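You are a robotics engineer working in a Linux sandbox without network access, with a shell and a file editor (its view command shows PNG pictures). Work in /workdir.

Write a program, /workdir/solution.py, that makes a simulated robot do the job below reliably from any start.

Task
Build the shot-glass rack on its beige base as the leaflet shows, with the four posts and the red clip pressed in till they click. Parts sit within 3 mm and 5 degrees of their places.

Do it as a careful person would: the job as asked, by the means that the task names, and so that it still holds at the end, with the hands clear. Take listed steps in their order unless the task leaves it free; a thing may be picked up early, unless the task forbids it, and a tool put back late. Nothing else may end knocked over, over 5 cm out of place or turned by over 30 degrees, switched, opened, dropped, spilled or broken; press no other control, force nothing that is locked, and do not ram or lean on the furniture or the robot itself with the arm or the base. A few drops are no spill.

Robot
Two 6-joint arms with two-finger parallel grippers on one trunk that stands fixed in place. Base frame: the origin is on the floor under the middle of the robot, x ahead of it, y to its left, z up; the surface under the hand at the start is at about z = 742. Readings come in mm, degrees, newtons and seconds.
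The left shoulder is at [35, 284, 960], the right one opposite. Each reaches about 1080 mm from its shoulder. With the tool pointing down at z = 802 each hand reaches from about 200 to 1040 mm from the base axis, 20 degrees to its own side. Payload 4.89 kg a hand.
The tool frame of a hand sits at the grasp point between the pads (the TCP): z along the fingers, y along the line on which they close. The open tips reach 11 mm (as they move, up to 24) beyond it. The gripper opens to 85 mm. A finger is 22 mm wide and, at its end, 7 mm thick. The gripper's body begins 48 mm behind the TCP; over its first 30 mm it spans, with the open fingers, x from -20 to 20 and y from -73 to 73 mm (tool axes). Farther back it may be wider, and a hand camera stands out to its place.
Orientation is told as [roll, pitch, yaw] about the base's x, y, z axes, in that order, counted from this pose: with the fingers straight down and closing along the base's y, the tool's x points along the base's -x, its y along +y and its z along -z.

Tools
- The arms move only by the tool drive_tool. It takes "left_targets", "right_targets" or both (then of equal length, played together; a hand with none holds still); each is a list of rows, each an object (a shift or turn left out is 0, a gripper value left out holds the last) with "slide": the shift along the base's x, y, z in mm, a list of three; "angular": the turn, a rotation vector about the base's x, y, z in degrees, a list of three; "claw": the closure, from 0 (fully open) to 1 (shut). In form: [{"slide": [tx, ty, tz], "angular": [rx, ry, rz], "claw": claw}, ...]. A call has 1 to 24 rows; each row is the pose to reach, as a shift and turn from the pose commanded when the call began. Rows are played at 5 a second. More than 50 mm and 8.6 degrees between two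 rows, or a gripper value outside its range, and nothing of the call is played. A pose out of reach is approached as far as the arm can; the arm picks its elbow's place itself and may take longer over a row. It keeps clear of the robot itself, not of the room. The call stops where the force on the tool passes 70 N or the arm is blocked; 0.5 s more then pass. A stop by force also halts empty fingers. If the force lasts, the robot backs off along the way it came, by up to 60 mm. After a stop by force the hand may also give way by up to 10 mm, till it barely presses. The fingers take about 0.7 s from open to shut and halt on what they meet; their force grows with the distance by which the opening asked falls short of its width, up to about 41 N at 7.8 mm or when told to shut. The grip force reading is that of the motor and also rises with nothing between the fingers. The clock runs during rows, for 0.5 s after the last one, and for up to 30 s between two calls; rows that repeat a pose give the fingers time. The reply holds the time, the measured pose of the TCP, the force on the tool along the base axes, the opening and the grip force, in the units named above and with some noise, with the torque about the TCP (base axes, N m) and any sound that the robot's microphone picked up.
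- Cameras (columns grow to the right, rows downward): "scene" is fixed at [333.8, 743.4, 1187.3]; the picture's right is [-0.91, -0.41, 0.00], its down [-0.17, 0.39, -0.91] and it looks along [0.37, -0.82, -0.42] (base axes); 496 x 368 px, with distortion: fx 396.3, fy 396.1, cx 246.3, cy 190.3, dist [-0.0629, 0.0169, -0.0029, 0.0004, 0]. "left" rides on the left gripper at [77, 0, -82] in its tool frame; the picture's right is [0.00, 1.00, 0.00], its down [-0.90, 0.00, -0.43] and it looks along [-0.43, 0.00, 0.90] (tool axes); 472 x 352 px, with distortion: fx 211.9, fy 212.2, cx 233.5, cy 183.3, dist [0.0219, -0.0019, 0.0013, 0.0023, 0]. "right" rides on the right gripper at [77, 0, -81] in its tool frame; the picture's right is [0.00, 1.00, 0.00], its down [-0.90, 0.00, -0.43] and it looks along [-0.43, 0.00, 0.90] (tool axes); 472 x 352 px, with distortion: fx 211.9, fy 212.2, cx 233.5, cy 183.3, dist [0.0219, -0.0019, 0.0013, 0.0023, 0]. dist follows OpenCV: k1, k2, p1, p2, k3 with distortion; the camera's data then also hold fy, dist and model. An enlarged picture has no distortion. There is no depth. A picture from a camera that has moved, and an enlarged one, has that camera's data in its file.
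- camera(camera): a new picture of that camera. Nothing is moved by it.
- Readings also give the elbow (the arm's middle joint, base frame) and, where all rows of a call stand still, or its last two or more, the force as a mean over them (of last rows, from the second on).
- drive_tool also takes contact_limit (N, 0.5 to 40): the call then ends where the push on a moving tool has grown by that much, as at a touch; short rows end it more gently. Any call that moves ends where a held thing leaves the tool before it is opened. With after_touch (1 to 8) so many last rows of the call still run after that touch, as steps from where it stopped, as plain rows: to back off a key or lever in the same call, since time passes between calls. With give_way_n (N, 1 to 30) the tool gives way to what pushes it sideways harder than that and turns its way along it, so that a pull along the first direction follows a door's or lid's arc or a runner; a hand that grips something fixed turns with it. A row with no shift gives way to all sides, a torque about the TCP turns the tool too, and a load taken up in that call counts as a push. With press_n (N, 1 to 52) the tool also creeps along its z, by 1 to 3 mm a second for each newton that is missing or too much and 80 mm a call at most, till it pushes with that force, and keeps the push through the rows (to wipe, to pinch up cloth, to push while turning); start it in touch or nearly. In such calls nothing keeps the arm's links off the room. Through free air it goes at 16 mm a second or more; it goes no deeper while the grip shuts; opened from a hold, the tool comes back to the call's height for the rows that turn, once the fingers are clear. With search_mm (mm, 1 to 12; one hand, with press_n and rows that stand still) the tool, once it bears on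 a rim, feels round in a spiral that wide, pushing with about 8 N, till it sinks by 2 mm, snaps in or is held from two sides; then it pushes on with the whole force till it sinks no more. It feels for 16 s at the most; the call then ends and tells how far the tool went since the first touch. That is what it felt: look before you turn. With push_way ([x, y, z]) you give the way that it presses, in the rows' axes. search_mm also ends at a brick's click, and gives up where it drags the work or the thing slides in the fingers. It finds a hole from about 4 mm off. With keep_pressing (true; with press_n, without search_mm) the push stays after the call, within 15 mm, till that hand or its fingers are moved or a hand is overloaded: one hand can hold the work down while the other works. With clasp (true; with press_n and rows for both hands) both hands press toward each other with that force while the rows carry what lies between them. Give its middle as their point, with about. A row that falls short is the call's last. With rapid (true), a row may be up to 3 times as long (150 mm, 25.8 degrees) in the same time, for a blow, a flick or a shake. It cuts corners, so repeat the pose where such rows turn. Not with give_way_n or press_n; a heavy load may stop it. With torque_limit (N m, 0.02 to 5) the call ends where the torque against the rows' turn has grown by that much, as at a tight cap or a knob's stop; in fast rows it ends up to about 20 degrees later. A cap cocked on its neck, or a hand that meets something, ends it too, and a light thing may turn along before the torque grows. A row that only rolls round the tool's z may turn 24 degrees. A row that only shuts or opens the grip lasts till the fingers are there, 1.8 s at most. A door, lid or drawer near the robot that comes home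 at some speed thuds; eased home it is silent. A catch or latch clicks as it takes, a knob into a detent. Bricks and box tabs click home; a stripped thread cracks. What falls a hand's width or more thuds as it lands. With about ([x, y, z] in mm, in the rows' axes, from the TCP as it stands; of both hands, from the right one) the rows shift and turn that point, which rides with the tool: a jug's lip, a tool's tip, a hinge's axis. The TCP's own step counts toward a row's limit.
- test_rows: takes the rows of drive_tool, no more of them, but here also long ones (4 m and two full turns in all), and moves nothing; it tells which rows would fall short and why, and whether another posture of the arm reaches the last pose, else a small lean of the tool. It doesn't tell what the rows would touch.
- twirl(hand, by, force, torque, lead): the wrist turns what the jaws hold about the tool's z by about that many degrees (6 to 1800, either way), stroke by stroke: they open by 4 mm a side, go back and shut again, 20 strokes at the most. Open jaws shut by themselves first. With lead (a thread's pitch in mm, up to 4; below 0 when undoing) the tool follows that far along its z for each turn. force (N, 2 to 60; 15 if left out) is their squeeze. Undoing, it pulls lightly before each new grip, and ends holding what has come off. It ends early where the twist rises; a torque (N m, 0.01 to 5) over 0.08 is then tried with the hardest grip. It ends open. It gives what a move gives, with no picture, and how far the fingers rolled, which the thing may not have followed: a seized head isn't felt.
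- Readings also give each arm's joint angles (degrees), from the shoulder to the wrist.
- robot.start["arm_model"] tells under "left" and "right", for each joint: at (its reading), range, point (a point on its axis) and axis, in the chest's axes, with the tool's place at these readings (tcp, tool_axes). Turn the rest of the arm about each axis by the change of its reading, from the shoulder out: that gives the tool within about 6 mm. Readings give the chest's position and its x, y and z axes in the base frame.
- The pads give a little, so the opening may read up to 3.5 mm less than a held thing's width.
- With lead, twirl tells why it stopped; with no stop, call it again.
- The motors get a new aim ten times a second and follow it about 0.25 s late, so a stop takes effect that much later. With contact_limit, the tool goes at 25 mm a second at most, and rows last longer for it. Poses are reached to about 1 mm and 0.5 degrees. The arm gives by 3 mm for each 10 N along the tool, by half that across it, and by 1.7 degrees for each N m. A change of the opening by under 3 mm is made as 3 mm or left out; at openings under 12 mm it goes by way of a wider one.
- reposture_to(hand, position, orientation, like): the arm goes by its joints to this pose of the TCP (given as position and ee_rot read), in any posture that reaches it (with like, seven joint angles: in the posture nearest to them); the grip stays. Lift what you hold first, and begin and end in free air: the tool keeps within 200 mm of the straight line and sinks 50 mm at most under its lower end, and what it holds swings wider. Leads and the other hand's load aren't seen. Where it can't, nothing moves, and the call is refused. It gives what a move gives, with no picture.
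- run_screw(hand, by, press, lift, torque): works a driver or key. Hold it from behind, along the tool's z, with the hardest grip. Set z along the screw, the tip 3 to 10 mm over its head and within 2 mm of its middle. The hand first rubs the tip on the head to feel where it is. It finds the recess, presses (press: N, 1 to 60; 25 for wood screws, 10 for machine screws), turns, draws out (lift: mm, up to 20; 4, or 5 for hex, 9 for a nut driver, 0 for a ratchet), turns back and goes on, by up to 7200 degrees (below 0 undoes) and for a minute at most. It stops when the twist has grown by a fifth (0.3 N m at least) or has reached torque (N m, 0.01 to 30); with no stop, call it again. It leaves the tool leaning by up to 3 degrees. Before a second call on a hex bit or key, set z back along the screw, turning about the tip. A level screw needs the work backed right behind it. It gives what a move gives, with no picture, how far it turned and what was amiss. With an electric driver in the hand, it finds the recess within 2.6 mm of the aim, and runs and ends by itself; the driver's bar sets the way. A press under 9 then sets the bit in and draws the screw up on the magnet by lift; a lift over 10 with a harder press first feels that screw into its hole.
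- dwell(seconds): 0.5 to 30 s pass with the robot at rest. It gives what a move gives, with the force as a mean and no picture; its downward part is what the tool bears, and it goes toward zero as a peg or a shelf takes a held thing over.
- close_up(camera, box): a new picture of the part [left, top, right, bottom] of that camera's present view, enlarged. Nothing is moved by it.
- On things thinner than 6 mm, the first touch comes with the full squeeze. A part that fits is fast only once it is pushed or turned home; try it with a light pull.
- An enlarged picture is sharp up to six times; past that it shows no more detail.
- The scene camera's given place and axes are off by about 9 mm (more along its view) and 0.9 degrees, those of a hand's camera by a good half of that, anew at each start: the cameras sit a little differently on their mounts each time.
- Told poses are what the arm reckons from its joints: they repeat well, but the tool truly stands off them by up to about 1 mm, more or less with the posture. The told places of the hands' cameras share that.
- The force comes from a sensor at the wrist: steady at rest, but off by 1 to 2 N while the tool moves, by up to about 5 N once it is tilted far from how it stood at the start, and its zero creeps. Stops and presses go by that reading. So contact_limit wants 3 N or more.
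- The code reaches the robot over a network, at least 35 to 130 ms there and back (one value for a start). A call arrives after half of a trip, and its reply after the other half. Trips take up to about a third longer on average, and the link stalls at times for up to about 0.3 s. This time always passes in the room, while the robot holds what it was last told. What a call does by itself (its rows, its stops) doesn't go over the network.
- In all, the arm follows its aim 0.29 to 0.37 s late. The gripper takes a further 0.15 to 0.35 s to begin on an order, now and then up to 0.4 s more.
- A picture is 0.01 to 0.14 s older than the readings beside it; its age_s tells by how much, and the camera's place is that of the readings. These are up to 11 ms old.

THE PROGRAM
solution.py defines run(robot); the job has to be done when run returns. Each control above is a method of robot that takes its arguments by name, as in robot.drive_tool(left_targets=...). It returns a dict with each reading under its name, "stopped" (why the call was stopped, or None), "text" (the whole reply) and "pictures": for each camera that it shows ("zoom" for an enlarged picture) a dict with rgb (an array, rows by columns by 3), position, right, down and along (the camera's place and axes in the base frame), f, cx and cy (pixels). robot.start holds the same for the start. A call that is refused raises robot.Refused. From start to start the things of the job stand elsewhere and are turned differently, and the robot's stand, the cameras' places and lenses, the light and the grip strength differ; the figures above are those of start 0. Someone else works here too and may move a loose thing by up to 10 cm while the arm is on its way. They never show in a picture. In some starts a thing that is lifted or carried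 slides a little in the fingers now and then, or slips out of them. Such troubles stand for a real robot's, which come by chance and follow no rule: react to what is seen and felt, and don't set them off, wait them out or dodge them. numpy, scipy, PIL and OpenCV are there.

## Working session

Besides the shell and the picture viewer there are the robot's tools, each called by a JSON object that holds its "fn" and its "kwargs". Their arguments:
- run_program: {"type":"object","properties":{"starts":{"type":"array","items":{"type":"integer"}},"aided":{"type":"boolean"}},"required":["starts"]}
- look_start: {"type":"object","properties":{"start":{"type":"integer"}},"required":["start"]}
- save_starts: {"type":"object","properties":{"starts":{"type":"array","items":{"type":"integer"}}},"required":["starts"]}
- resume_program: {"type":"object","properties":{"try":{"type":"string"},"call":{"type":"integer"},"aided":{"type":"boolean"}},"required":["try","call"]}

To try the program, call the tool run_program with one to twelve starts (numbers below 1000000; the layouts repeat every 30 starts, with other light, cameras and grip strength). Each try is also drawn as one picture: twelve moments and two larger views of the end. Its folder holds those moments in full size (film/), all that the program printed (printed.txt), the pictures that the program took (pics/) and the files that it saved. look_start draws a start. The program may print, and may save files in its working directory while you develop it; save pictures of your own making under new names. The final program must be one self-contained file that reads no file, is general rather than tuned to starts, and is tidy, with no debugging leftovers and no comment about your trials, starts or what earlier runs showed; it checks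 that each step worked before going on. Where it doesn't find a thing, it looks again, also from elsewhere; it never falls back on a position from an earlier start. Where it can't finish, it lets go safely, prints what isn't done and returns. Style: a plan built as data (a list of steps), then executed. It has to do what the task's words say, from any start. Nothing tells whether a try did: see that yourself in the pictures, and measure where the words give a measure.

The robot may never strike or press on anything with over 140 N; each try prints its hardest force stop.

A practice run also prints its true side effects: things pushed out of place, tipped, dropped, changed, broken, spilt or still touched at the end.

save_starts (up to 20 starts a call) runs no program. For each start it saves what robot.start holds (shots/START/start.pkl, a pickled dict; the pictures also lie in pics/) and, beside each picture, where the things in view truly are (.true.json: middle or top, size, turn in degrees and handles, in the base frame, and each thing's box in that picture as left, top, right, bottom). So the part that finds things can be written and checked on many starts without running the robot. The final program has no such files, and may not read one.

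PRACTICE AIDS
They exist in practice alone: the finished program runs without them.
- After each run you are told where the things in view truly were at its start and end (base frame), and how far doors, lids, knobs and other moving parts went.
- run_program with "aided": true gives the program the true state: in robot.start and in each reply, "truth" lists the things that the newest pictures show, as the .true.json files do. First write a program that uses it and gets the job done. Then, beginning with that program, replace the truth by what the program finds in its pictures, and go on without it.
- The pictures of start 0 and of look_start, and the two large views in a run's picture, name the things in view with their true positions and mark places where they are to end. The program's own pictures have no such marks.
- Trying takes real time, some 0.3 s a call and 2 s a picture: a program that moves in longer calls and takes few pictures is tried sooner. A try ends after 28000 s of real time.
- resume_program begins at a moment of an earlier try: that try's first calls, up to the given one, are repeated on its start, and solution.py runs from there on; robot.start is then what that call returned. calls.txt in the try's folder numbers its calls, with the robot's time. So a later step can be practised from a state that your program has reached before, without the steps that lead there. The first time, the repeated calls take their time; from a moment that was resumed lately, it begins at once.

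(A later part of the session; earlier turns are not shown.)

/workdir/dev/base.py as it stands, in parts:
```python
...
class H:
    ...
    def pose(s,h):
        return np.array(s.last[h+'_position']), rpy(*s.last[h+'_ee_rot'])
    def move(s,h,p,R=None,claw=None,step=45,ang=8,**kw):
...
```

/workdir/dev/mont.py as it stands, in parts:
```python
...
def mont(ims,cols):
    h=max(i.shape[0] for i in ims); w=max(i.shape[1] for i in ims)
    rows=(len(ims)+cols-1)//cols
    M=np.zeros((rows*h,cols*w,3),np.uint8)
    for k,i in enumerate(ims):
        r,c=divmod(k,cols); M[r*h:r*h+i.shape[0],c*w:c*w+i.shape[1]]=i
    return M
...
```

View /workdir/dev/v.png

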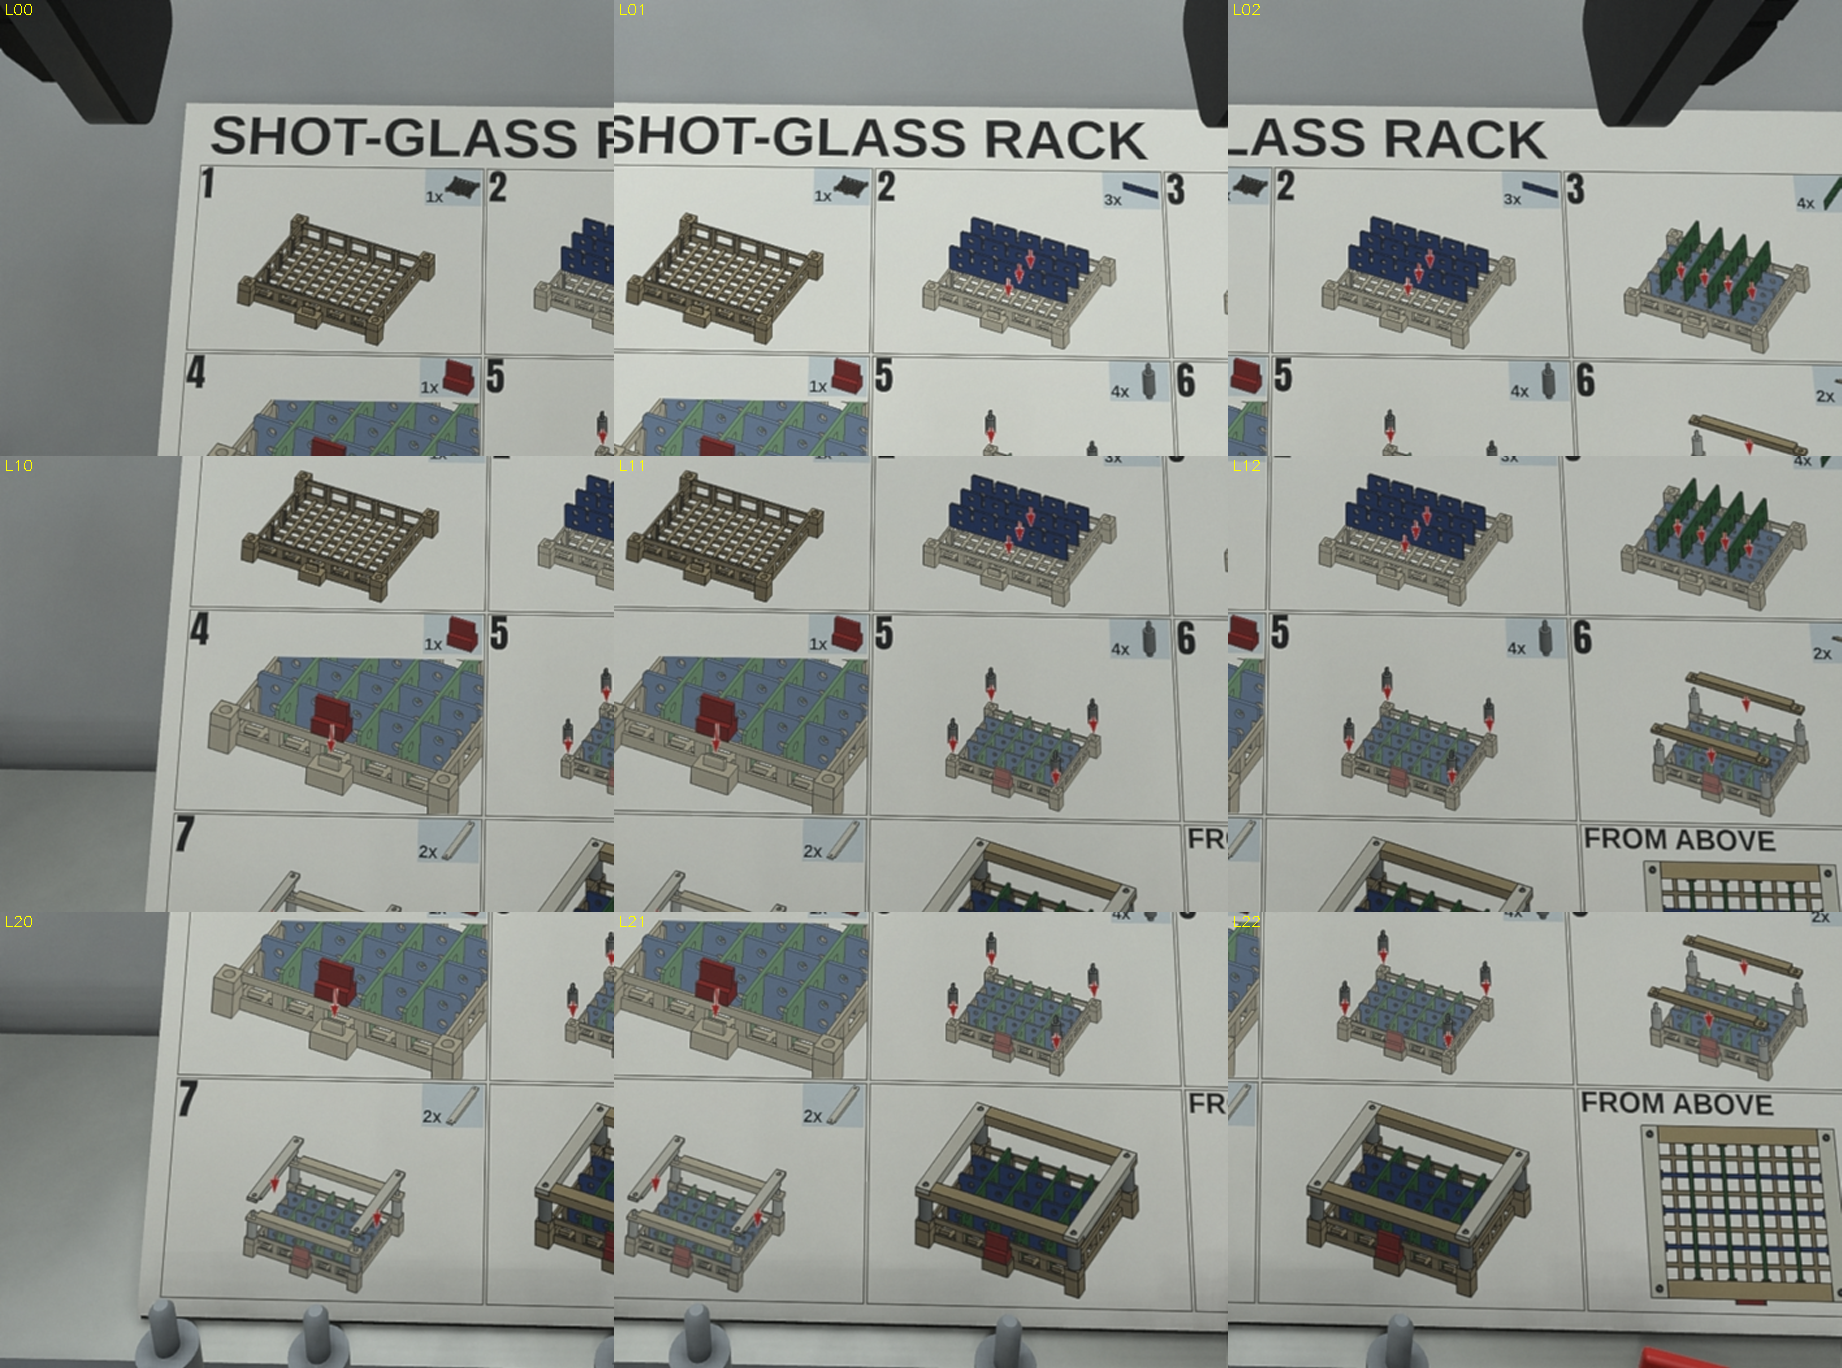

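View /workdir/dev/v2.png

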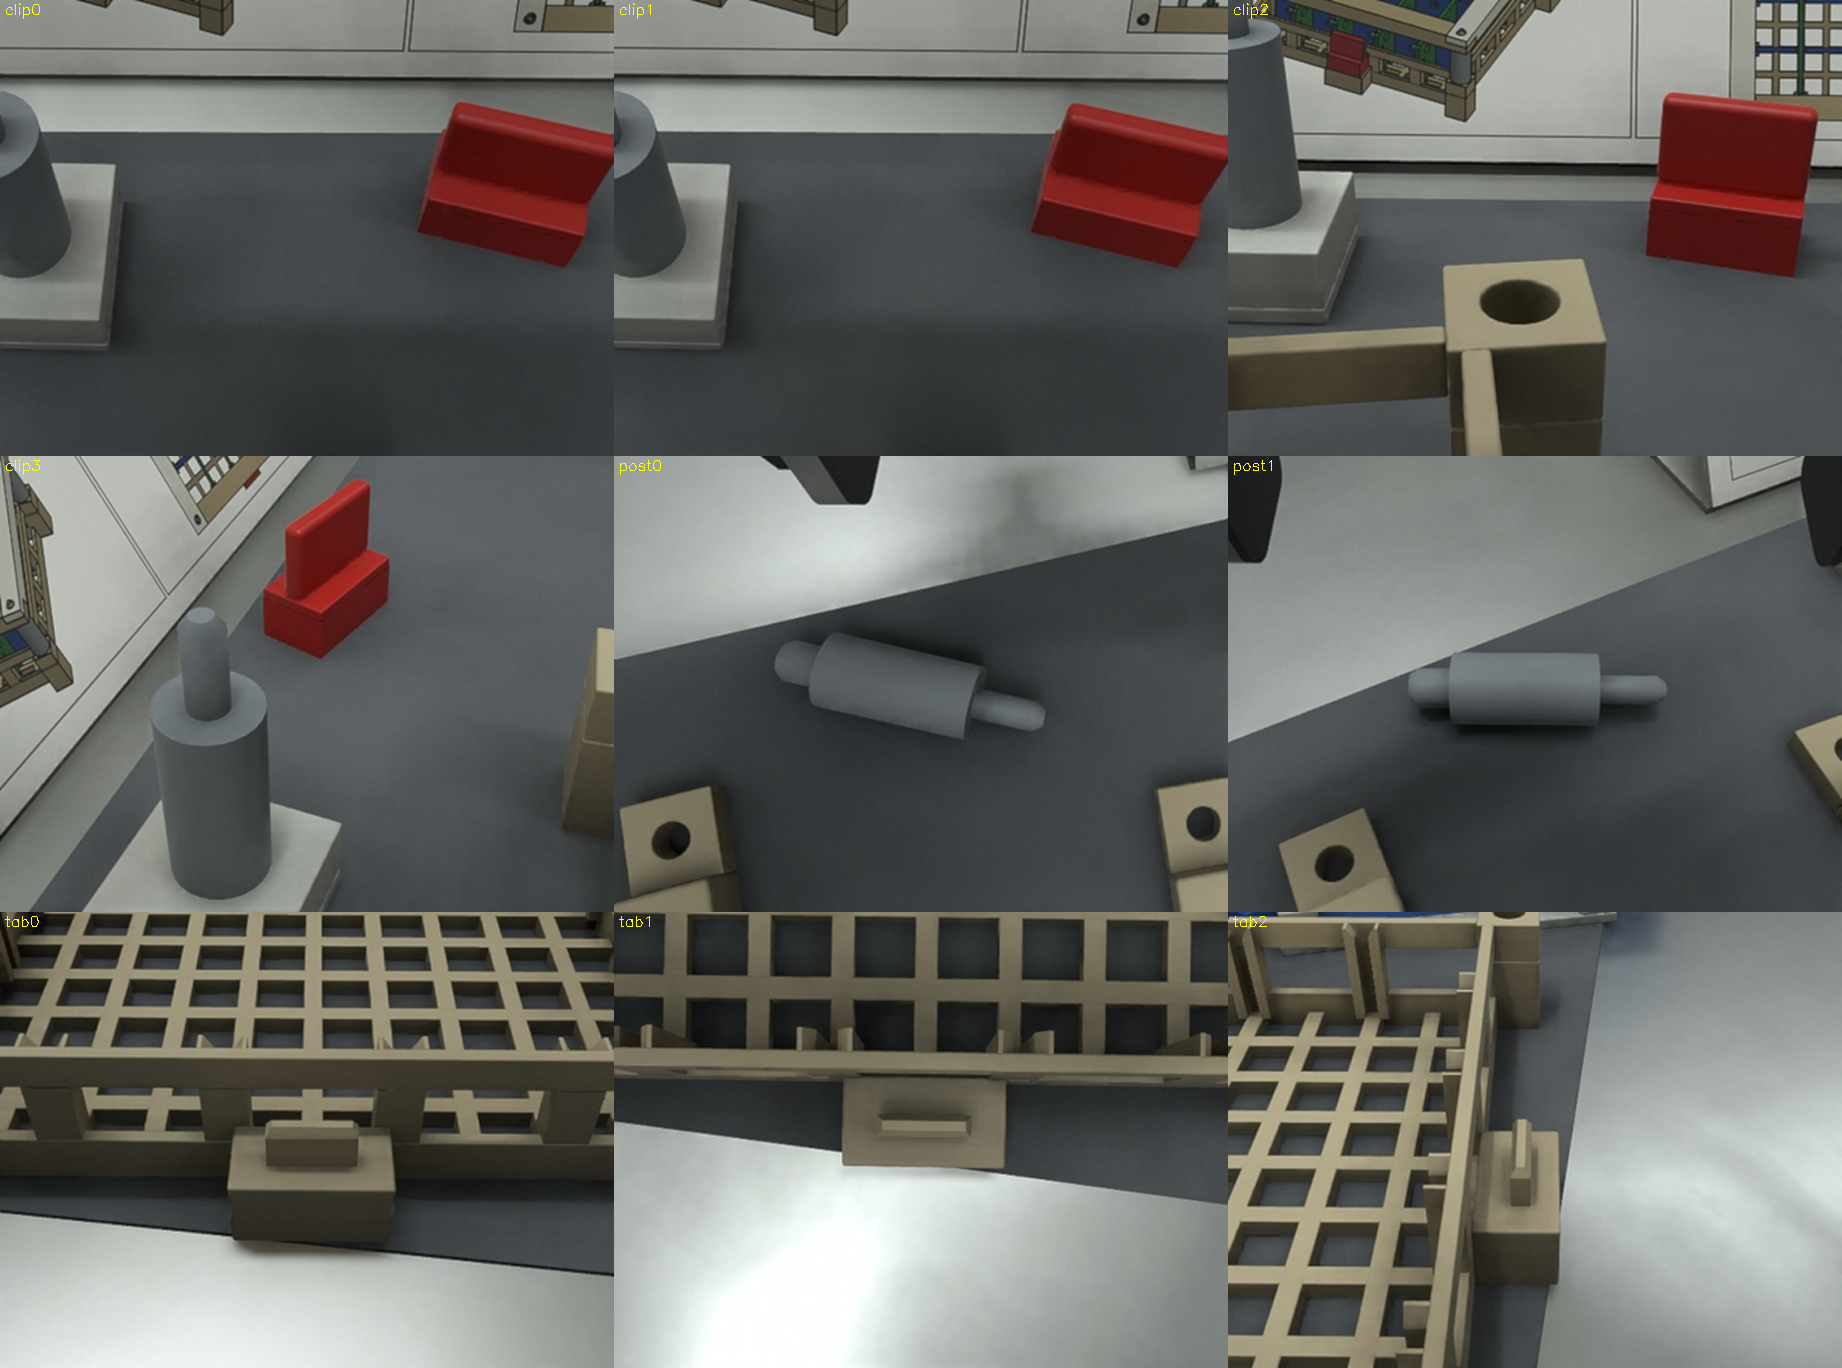

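View /workdir/dev/v3.png

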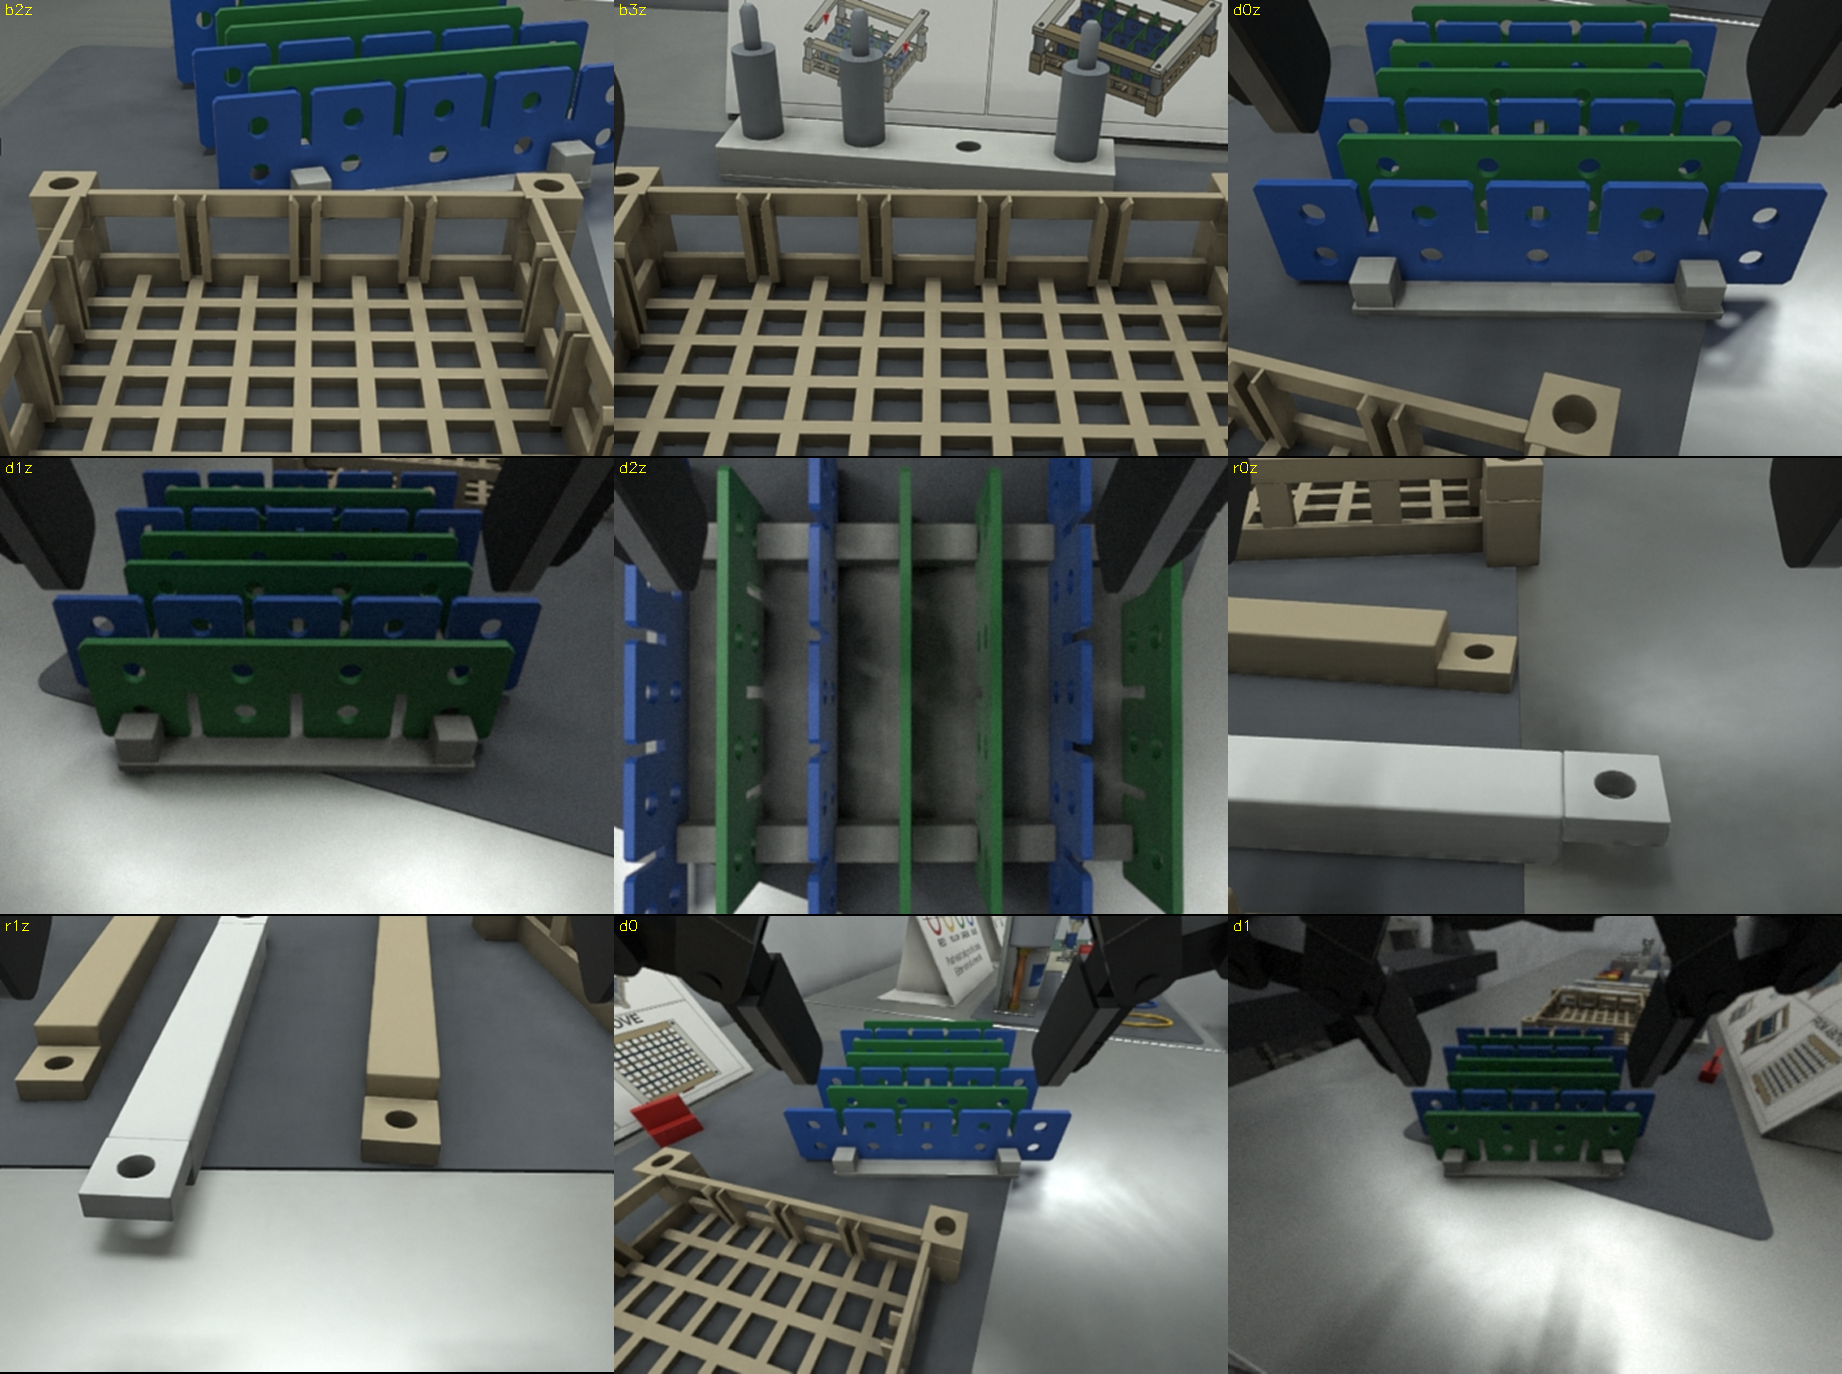

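```bash
cd /workdir; cat > dev/geo.py <<'E'
import numpy as np, cv2, pickle
from scipy.spatial.transform import Rotation as Rot
from scipy.optimize import least_squares
from scipy.ndimage import map_coordinates
def load(f): return pickle.load(open(f,'rb'))
def T_of(p,R=np.eye(3)):
    T=np.eye(4);T[:3,:3]=R;T[:3,3]=p;return T
def T6(v): return T_of(v[:3],Rot.from_rotvec(v[3:6],degrees=True).as_matrix())
def Tz(x,y,z,yaw): return T6(np.array([x,y,z,0,0,yaw],float))
def camT(pic):
    R=np.c_[pic['right'],pic['down'],pic['along']];u,_,v=np.linalg.svd(R)
    return T_of(pic['position'],u@v)
def app(T,P): return P@T[:3,:3].T+T[:3,3]
def pix(pic,C):
    x=C[:,0]/C[:,2];y=C[:,1]/C[:,2]
    if 'dist' in pic:
        k1,k2,p1,p2,k3=pic['dist']; r2=x*x+y*y; g=1+k1*r2+k2*r2*r2
        x,y=x*g+2*p1*x*y+p2*(r2+2*x*x), y*g+p1*(r2+2*y*y)+2*p2*x*y
    return np.c_[pic['f']*x+pic['cx'],pic.get('fy',pic['f'])*y+pic['cy']]
class M:
    def __init__(s): s.P=[];s.D=[];s.boxes=[];s.tag=[]
    def seg(s,a,b,n,tag=''):
        a=np.array(a,float);b=np.array(b,float)
        for t in (np.arange(n)+.5)/n: s.P.append(a+(b-a)*t);s.D.append((b-a)/np.linalg.norm(b-a));s.tag.append(tag)
    def rect(s,cx,cy,z,w,h,n=4,m=None,tag='',k=.8):
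        m=m or n
        for g in(-1,1):
            s.seg([cx-w/2*k,cy+g*h/2,z],[cx+w/2*k,cy+g*h/2,z],n,tag); s.seg([cx+g*w/2,cy-h/2*k,z],[cx+g*w/2,cy+h/2*k,z],m,tag)
    def circ(s,cx,cy,z,r,n=16,tag=''):
        for a in np.arange(n)*2*np.pi/n: s.P.append([cx+r*np.cos(a),cy+r*np.sin(a),z]);s.D.append([-np.sin(a),np.cos(a),0]);s.tag.append(tag)
    def box(s,lo,hi): s.boxes.append((np.minimum(lo,hi),np.maximum(lo,hi)))
    def done(s): s.P=np.array(s.P);s.D=np.array(s.D);s.tag=np.array(s.tag);return s
def hidden(P,eye,boxes,eps=.15):
    d=eye-P; d[np.abs(d)<1e-9]=1e-9; out=np.zeros(len(P),bool)
    for lo,hi in boxes:
        a=(lo+eps-P)/d;b=(hi-eps-P)/d
        t0=np.minimum(a,b).max(1);t1=np.maximum(a,b).min(1); out|=(t0<t1)&(t1>0)&(t0<1)
    return out
def edges(pic,uv,nrm,rng):
    if 'fl' not in pic: pic['fl']=cv2.GaussianBlur(pic['rgb'].astype(np.float32),(0,0),.7)
    t=np.arange(-rng-1,rng+1.01,.5); tan=nrm[:,::-1]*[1,-1]; S=0
    for k in(-1,0,1):
        q=(uv[:,None]+t[None,:,None]*nrm[:,None]+k*tan[:,None]).astype(np.float32)
        S=S+cv2.remap(pic['fl'],q[...,0],q[...,1],cv2.INTER_CUBIC,borderMode=cv2.BORDER_REPLICATE)/3
    g=np.linalg.norm(S[:,2:]-S[:,:-2],axis=2); t=t[1:-1]
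    pk=(g[:,1:-1]>=g[:,:-2])&(g[:,1:-1]>g[:,2:])
    sc=np.where(pk,g[:,1:-1]*np.exp(-.5*(t[1:-1]/rng*1.5)**2),0); i=sc.argmax(1)+1; r=np.arange(len(g))
    a,b,c=g[r,i-1],g[r,i],g[r,i+1]; off=t[i]+.25*(a-c)/np.minimum(a-2*b+c,-1e-6)
    return off,np.where(sc.max(1)>0,b,0)
def corr(pic,m,Tco,rng,ming=4):
    C=app(Tco,m.P);uv=pix(pic,C);d=pix(pic,app(Tco,m.P+m.D*.5))-uv;d/=np.linalg.norm(d,axis=1)[:,None];n=d[:,::-1]*[1,-1]
    h,w=pic['rgb'].shape[:2]
    ok=(C[:,2]>20)&(uv[:,0]>4)&(uv[:,0]<w-5)&(uv[:,1]>4)&(uv[:,1]<h-5)&~hidden(m.P,np.linalg.inv(Tco)[:3,3],m.boxes)
    i=np.where(ok)[0]
    if len(i)==0: return i,uv[i],n[i]
    off,g=edges(pic,uv[i],n[i],rng);k=g>ming
    return i[k],(uv[i]+off[:,None]*n[i])[k],n[i][k]
def draw(pic,m,Tco,sc=2,im=None):
    if im is None: im=cv2.resize(pic['rgb'][:,:,::-1],None,fx=sc,fy=sc,interpolation=cv2.INTER_CUBIC)
    C=app(Tco,m.P);ok=(C[:,2]>10)&~hidden(m.P,np.linalg.inv(Tco)[:3,3],m.boxes)
    for p in pix(pic,C[ok]):
        p=(p+.5)*sc-.5
        if abs(p).max()<5000: cv2.circle(im,tuple(np.round(p*16).astype(int)),16,(255,0,255),-1,cv2.LINE_AA,4)
    return im
E
cat > dev/measure1.py <<'E'
import sys; sys.path.insert(0,'dev')
from geo import *; from mont import mont
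G=dict(H=42.,blk=22.,hr=6.3,wz=42.,wi=108.,wo=112.,vi=86.,vo=90.,lz=6.,bar=6.,pitch=22.,tz=22.,tw=40.,ty=112.,gz=31.,gy=101.,gw=22.,gt=4.5)
def base(g):
    m=M()
    for a in(-1,1):
        for b in(-1,1):
            m.rect(117*a,95*b,g['H'],g['blk'],g['blk'],5,tag='blk');m.circ(117*a,95*b,g['H'],g['hr'],tag='hole');m.box([106*a,84*b,0],[128*a,106*b,g['H']])
        for w in('wi','wo'): m.seg([a*g[w],-80,g['wz']],[a*g[w],80,g['wz']],30,w)
        for w in('vi','vo'): m.seg([-100,a*g[w],g['wz']],[100,a*g[w],g['wz']],30,w)
        m.box([a*g['wi'],-90,0],[a*g['wo'],90,g['wz']]);m.box([-110,a*g['vi'],0],[110,a*g['vo'],g['wz']])
    for i in range(-4,4):
        for j in range(-3,3): m.rect((i+.5)*g['pitch'],(j+.5)*g['pitch'],g['lz'],g['pitch']-g['bar'],g['pitch']-g['bar'],2,tag='lat')
    m.rect(0,-(g['ty']+90)/2,g['tz'],g['tw'],g['ty']-90,10,6,tag='tab');m.box([-g['tw']/2,-90,0],[g['tw']/2,-g['ty'],g['tz']])
    m.rect(0,-g['gy'],g['tz'],g['gw'],g['gt'],10,2,tag='tongue');m.box([-g['gw']/2,-g['gy']-g['gt']/2,0],[g['gw']/2,-g['gy']+g['gt']/2,g['gz']])
    return m.done()
if __name__=='__main__':
    pics=[load(f'runs/004_start0/{n}.pkl') for n in('base','basez')]+[load(f'runs/005_start0/{n}.pkl') for n in('b2','b2z','b3','b3z','tab0','tab1','tab2')]
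    B=Tz(666,-21.6,741,-83); m=base(G)
    cv2.imwrite('dev/v.png',mont([draw(p,m,np.linalg.inv(camT(p))@B,1.3) for p in pics],3))
E
python3 dev/measure1.py
```

```text
(no output)
```

View /workdir/dev/v.png

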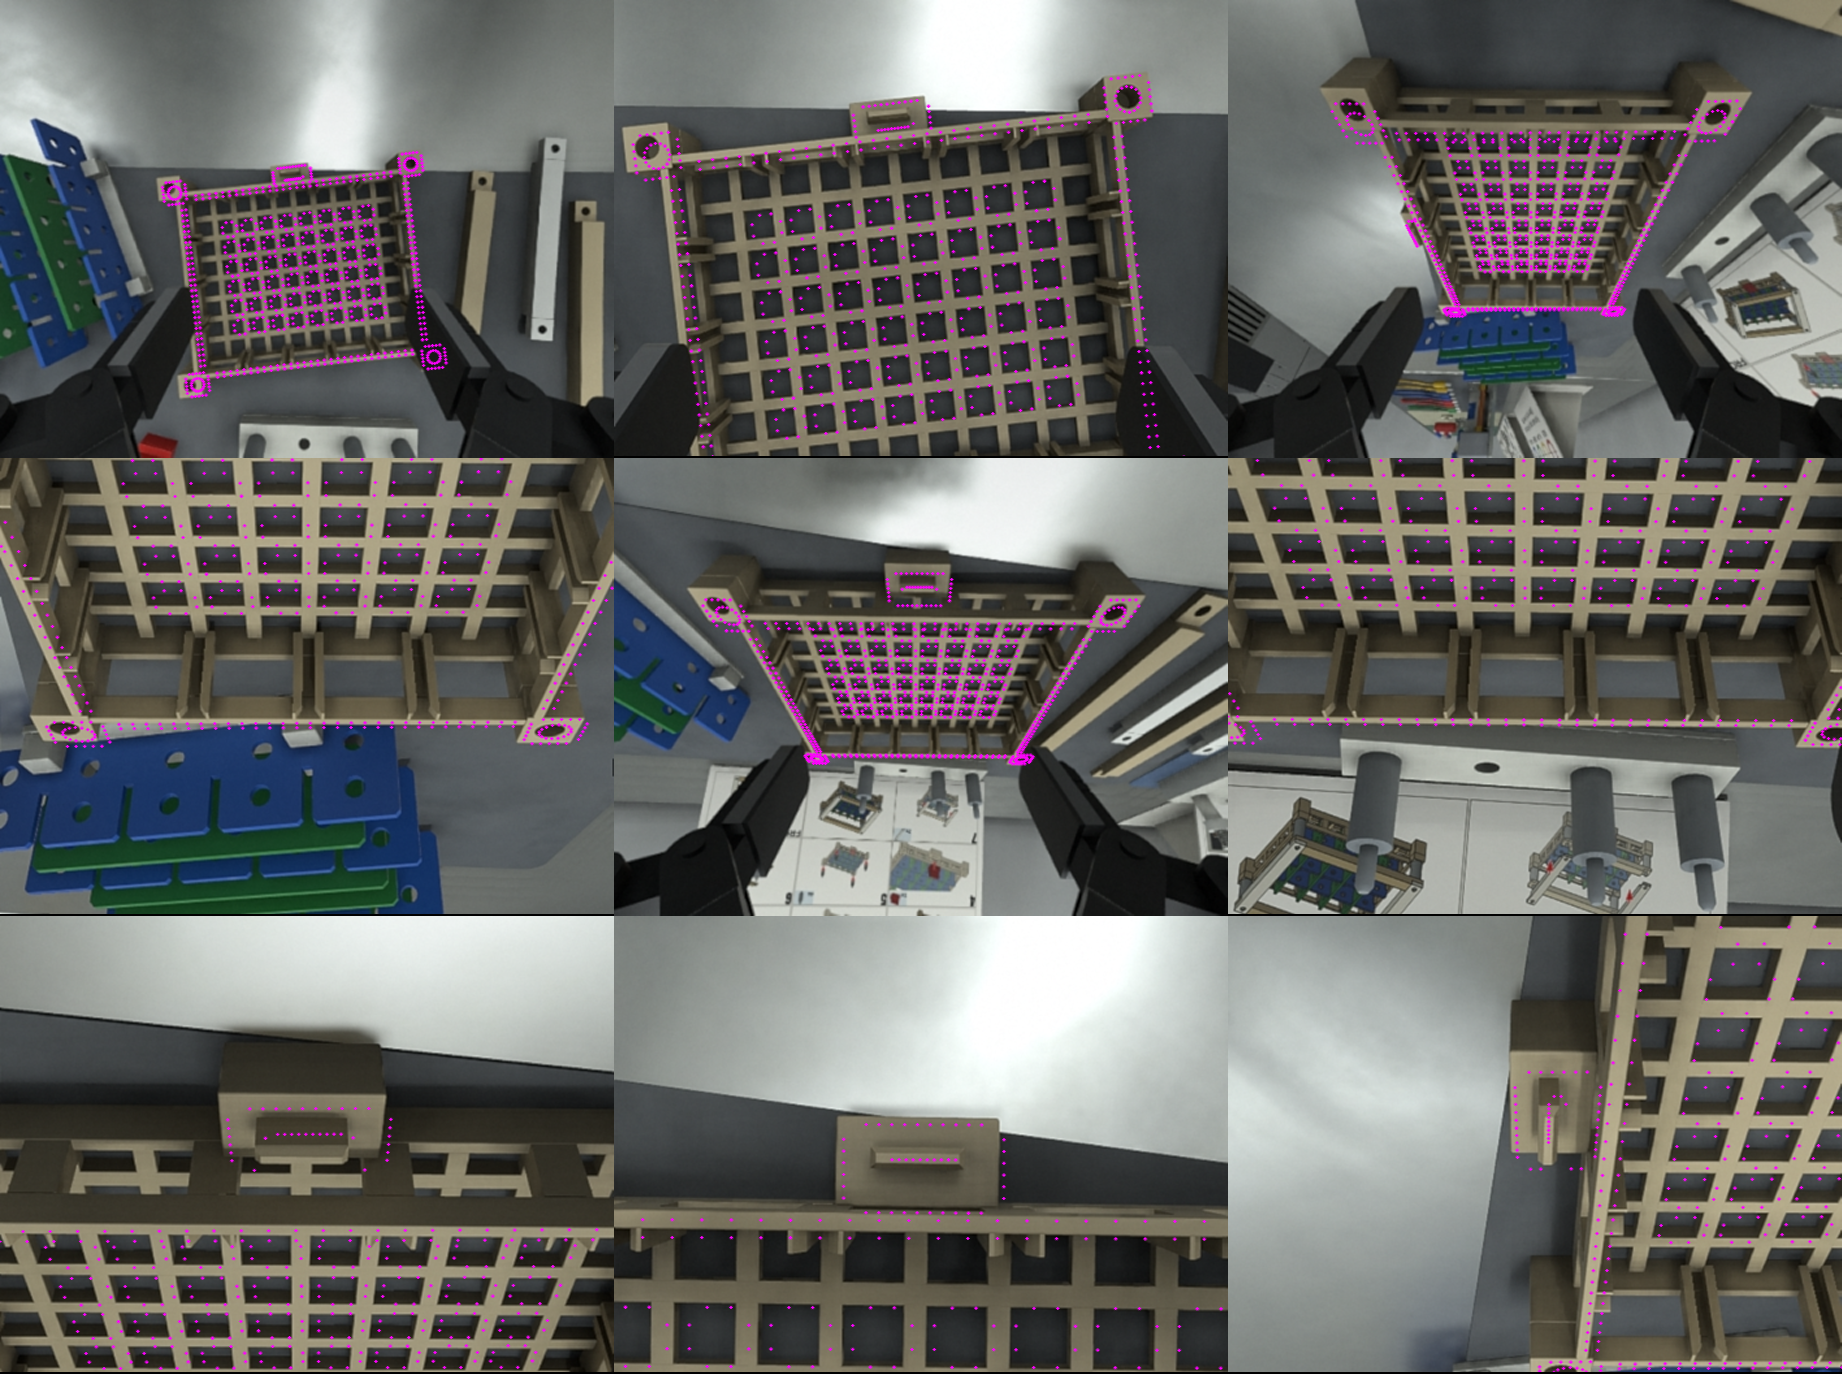

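```bash
cd /workdir; cat > dev/measure2.py <<'E'
import sys; sys.path.insert(0,'dev')
from geo import *; from mont import mont; from measure1 import base,G
names=[('004','base',0),('004','basez',0),('005','b2',1),('005','b2z',1),('005','b3',2),('005','b3z',2),('005','tab0',3),('005','tab1',4),('005','tab2',5)]
pics=[load(f'runs/{r}_start0/{n}.pkl') for r,n,_ in names]; vid=[v for *_,v in names]
keys=list(G)
def unpack(x):
    g=dict(zip(keys,x[10:10+len(keys)])); return T6(x[:6]),Tz(*x[6:10]),g,x[10+len(keys):].reshape(-1,6)
x=np.r_[np.zeros(6),666,-21.6,741,-83,[G[k] for k in keys],np.zeros(36)]; x0=x.copy()
def Tco(k,X,B,dv): return np.linalg.inv(camT(pics[k])@X@T6(dv[vid[k]]))@B
for it,(rng,sg,tags) in enumerate([(5,.01,('hole','blk','tab'))]*4+[(3,.01,('hole','blk','tab','lat'))]*3+[(2,1,None)]*3+[(1.2,2,None)]*3):
    X,B,g,dv=unpack(x);m=base(g);cs=[]
    for k,p in enumerate(pics):
        i,uv,n=corr(p,m,Tco(k,X,B,dv),max(2,rng*p['f']/212))
        if tags: s=np.isin(m.tag[i],tags);i,uv,n=i[s],uv[s],n[s]
        cs.append((i,uv,n))
    sig=np.r_[[5]*3,[.6]*3,3,3,3,2,[sg]*len(keys),np.tile([.4]*3+[.06]*3,6)]
    def res(x):
        X,B,g,dv=unpack(x);m=base(g)
        return np.concatenate([((pix(p,app(Tco(k,X,B,dv),m.P[i]))-uv)*n).sum(1) for k,(p,(i,uv,n)) in enumerate(zip(pics,cs))])
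    for _ in range(2):
        r=res(x);J=np.array([(res(x+np.eye(len(x))[j]*1e-3)-r)/1e-3 for j in range(len(x))]).T
        c=max(.5,rng/2.5);w=1/(1+(r/c)**2)/1.**2
        x=x-np.linalg.solve(J.T@(J*w[:,None])+np.diag(1/sig**2),J.T@(w*r)+(x-x0)/sig**2)
    r=res(x);print(it,len(r),np.median(abs(r)).round(3),x[:10].round(2))
X,B,g,dv=unpack(x);print({k:round(float(v),2) for k,v in g.items()});print(dv.round(2))
pickle.dump((X,B),open('dev/cal0.pkl','wb'))
m=base(g);cv2.imwrite('dev/v.png',mont([draw(pics[k],m,Tco(k,X,B,dv),1.5) for k in(1,3,6,8)],2))
E
python3 dev/measure2.py
```

```text
0 713 1.487 [-3.5000e-01  1.2700e+00 -2.3000e-01 -9.0000e-02  1.5000e-01 -1.1000e-01
  6.6678e+02 -2.2590e+01  7.4290e+02 -8.2940e+01]
1 714 1.131 [-4.4000e-01  2.0100e+00 -4.0000e-01 -1.7000e-01  2.3000e-01 -2.7000e-01
  6.6740e+02 -2.2870e+01  7.4422e+02 -8.3010e+01]
2 719 0.845 [ 1.4000e-01  2.7400e+00 -4.8000e-01 -1.6000e-01  1.9000e-01 -4.0000e-01
  6.6773e+02 -2.2810e+01  7.4512e+02 -8.3120e+01]
3 720 0.775 [ 2.8000e-01  3.0000e+00 -5.3000e-01 -1.4000e-01  2.5000e-01 -4.7000e-01
  6.6781e+02 -2.2470e+01  7.4537e+02 -8.3130e+01]
4 2966 0.422 [ 3.0000e-02  1.5000e+00  1.5400e+00 -3.7000e-01  3.3000e-01 -4.6000e-01
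  6.6725e+02 -2.2750e+01  7.4443e+02 -8.3210e+01]
5 2978 0.332 [-1.0000e+00  1.2600e+00  3.8100e+00 -1.8000e-01  5.1000e-01 -5.6000e-01
  6.6633e+02 -2.3050e+01  7.4226e+02 -8.3130e+01]
6 3004 0.206 [-1.7800e+00  2.6500e+00  5.3200e+00  2.9000e-01  6.9000e-01 -7.5000e-01
  6.6582e+02 -2.2870e+01  7.4061e+02 -8.2920e+01]
7 4209 0.162 [-1.4600e+00  3.1400e+00  5.5200e+00  3.9000e-01  6.7000e-01 -7.2000e-01
  6.6581e+02 -2.2680e+01  7.4033e+02 -8.2970e+01]
8 4214 0.157 [-1.3000e+00  3.2600e+00  5.5200e+00  4.1000e-01  6.5000e-01 -7.0000e-01
  6.6584e+02 -2.2610e+01  7.4024e+02 -8.3000e+01]
9 4216 0.155 [-1.2900e+00  3.2800e+00  5.5200e+00  4.1000e-01  6.5000e-01 -6.9000e-01
  6.6585e+02 -2.2600e+01  7.4023e+02 -8.3010e+01]
10 4206 0.154 [-1.0000e+00  3.3300e+00  5.6500e+00  4.1000e-01  6.3000e-01 -6.7000e-01
  6.6593e+02 -2.2380e+01  7.4028e+02 -8.3030e+01]
11 4203 0.154 [-8.5000e-01  3.3800e+00  5.6900e+00  4.2000e-01  6.1000e-01 -6.6000e-01
  6.6599e+02 -2.2310e+01  7.4028e+02 -8.3060e+01]
12 4204 0.155 [-8.5000e-01  3.3800e+00  5.7000e+00  4.1000e-01  6.1000e-01 -6.5000e-01
  6.6599e+02 -2.2310e+01  7.4028e+02 -8.3060e+01]
{'H': 42.49, 'blk': 21.89, 'hr': 5.63, 'wz': 42.48, 'wi': 108.0, 'wo': 111.95, 'vi': 86.0, 'vo': 89.89, 'lz': 6.41, 'bar': 6.04, 'pitch': 22.01, 'tz': 20.29, 'tw': 39.92, 'ty': 111.85, 'gz': 31.0, 'gy': 101.24, 'gw': 22.41, 'gt': 3.58}
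[[-0.04  0.1  -0.04 -0.01 -0.04 -0.01]
 [-0.    1.17  0.58 -0.18 -0.05 -0.03]
 [ 0.36  0.26  0.15  0.04  0.02  0.05]
 [-0.04 -0.18 -0.16  0.03  0.02  0.02]
 [-0.33 -0.17  0.19  0.01 -0.03 -0.01]
 [ 0.05 -1.16 -0.69  0.11  0.08 -0.02]]
```

View /workdir/dev/v.png

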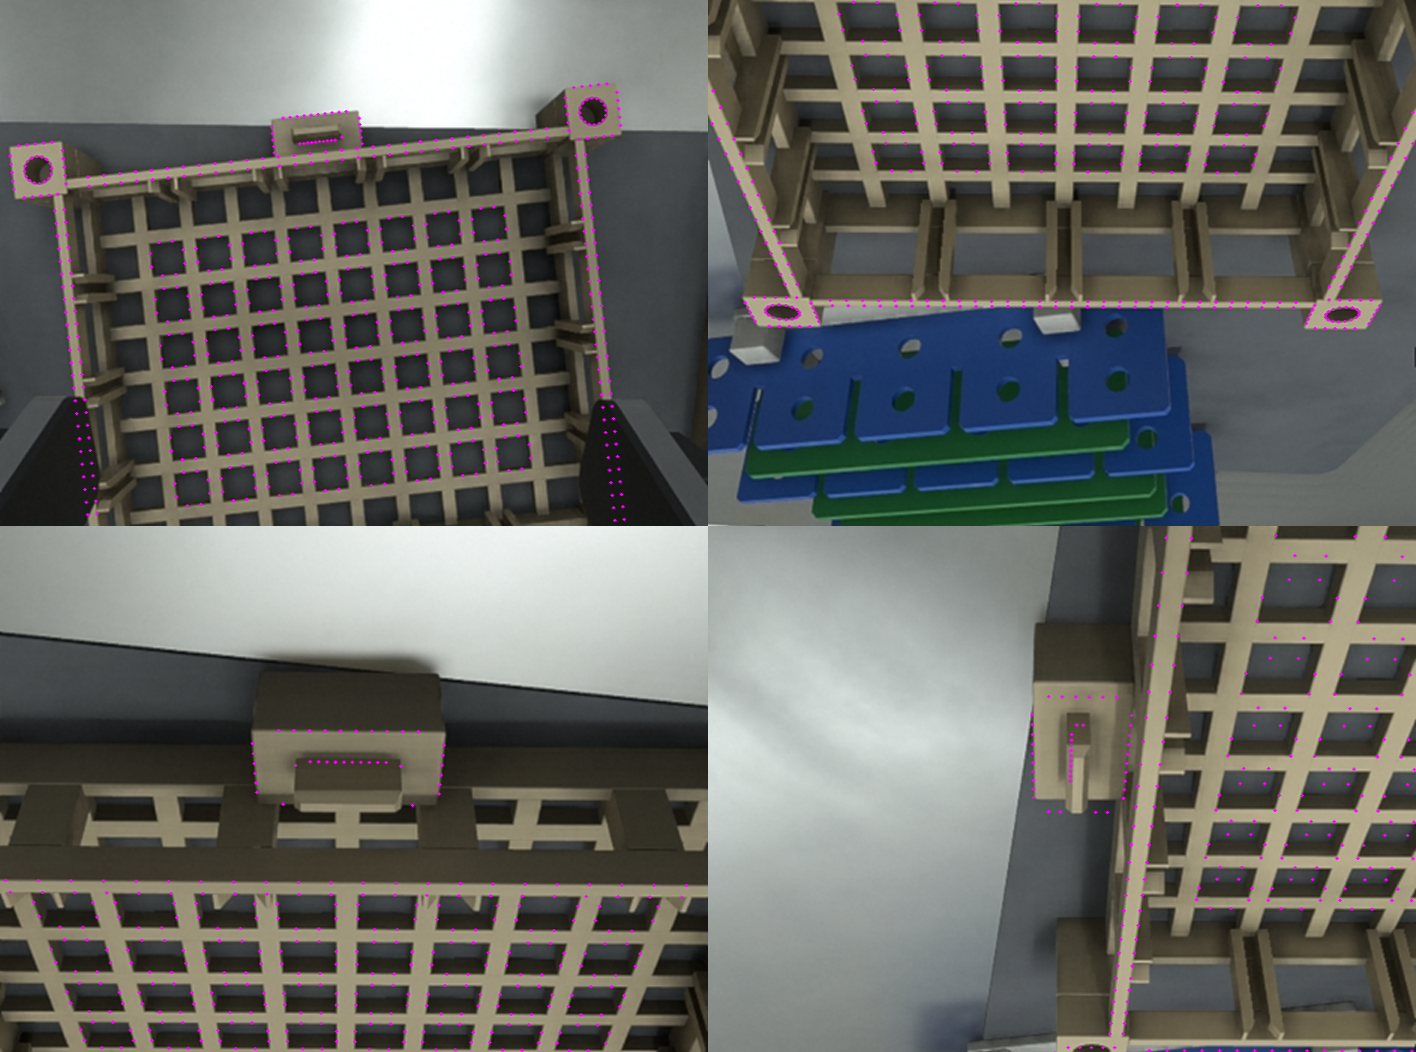

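```bash
cd /workdir; sed -i "s/,('005','tab2',5)\]/]/; s/for k in(1,3,6,8)/for k in(1,3,6,7)/" dev/measure2.py; python3 dev/measure2.py | tail -8; cat > dev/rect.py <<'E'
import sys; sys.path.insert(0,'dev')
from geo import *; from mont import mont
def rect(pic,X,O,U,V,ur,vr,sc,grid=5):
    u=np.arange(ur[0],ur[1],1/sc);v=np.arange(vr[1],vr[0],-1/sc);uu,vv=np.meshgrid(u,v)
    P=np.array(O)+uu.reshape(-1,1)*U+vv.reshape(-1,1)*V
    q=pix(pic,app(np.linalg.inv(camT(pic)@X),P)).astype(np.float32).reshape(*uu.shape,2)
    im=cv2.remap(pic['rgb'][:,:,::-1].copy(),q[...,0],q[...,1],cv2.INTER_CUBIC)
    im=np.clip(im*1.3,0,255).astype(np.uint8);o=im.copy()
    for a in np.arange(np.ceil(ur[0]/grid)*grid,ur[1],grid):
        x=int(round((a-ur[0])*sc));cv2.line(o,(x,0),(x,9999),(0,255,255),1)
    for a in np.arange(np.ceil(vr[0]/grid)*grid,vr[1],grid):
        y=int(round((vr[1]-a)*sc));cv2.line(o,(0,y),(9999,y),(0,255,255),1)
    im=cv2.addWeighted(im,.8,o,.2,0)
    for a in np.arange(np.ceil(ur[0]/grid/2)*grid*2,ur[1],grid*2): cv2.putText(im,f'{a:.0f}',(int((a-ur[0])*sc)-8,12),0,.4,(0,255,255),1)
    for a in np.arange(np.ceil(vr[0]/grid/2)*grid*2,vr[1],grid*2): cv2.putText(im,f'{a:.0f}',(0,int((vr[1]-a)*sc)+4),0,.4,(0,255,255),1)
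    return im
if __name__=='__main__':
    X,B=pickle.load(open('dev/cal0.pkl','rb'));L=lambda n:load(f'runs/005_start0/{n}.pkl')
    a=np.radians(21);U=np.array([np.cos(a),np.sin(a),0]);N=np.array([-np.sin(a),np.cos(a),0]);Z=np.array([0,0,1.])
    i1=rect(L('d0z'),X,np.array([627,-228,746])+2*N,U,Z,(-115,115),(-8,56),7)
    i2=rect(L('d1z'),np.eye(4),np.array([699,-418,746])-2*N,U,Z,(-115,115),(-8,56),7)
    a=np.radians(62+13);U=np.array([np.cos(a),np.sin(a),0]);N=np.array([-np.sin(a),np.cos(a),0])
    i3=rect(L('post0'),X,[855,216,751],U,N,(-45,45),(-20,20),9)
    i4=rect(L('b2z'),X,app(B,np.array([[101,0,0.]]))[0],B[:3,1],Z,(-60,30),(0,46),9)
    cv2.imwrite('dev/v.png',mont([i1,i2,mont([i3,i4],2)],1))
E
python3 dev/rect.py
```

```text
  6.6657e+02 -2.1650e+01  7.4000e+02 -8.3260e+01]
{'H': 42.46, 'blk': 21.89, 'hr': 5.63, 'wz': 42.44, 'wi': 107.99, 'wo': 111.93, 'vi': 86.01, 'vo': 89.95, 'lz': 6.4, 'bar': 6.04, 'pitch': 22.0, 'tz': 20.25, 'tw': 39.9, 'ty': 111.9, 'gz': 31.0, 'gy': 101.26, 'gw': 22.42, 'gt': 3.58}
[[ 0.05  0.11 -0.2  -0.   -0.    0.02]
 [-0.08  0.31 -0.17 -0.12 -0.04 -0.06]
 [ 0.25  0.05  0.32  0.07  0.02  0.02]
 [ 0.02 -0.39  0.01  0.05  0.04  0.  ]
 [-0.24 -0.06  0.08  0.   -0.01  0.01]
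 [ 0.    0.    0.    0.    0.    0.  ]]
```

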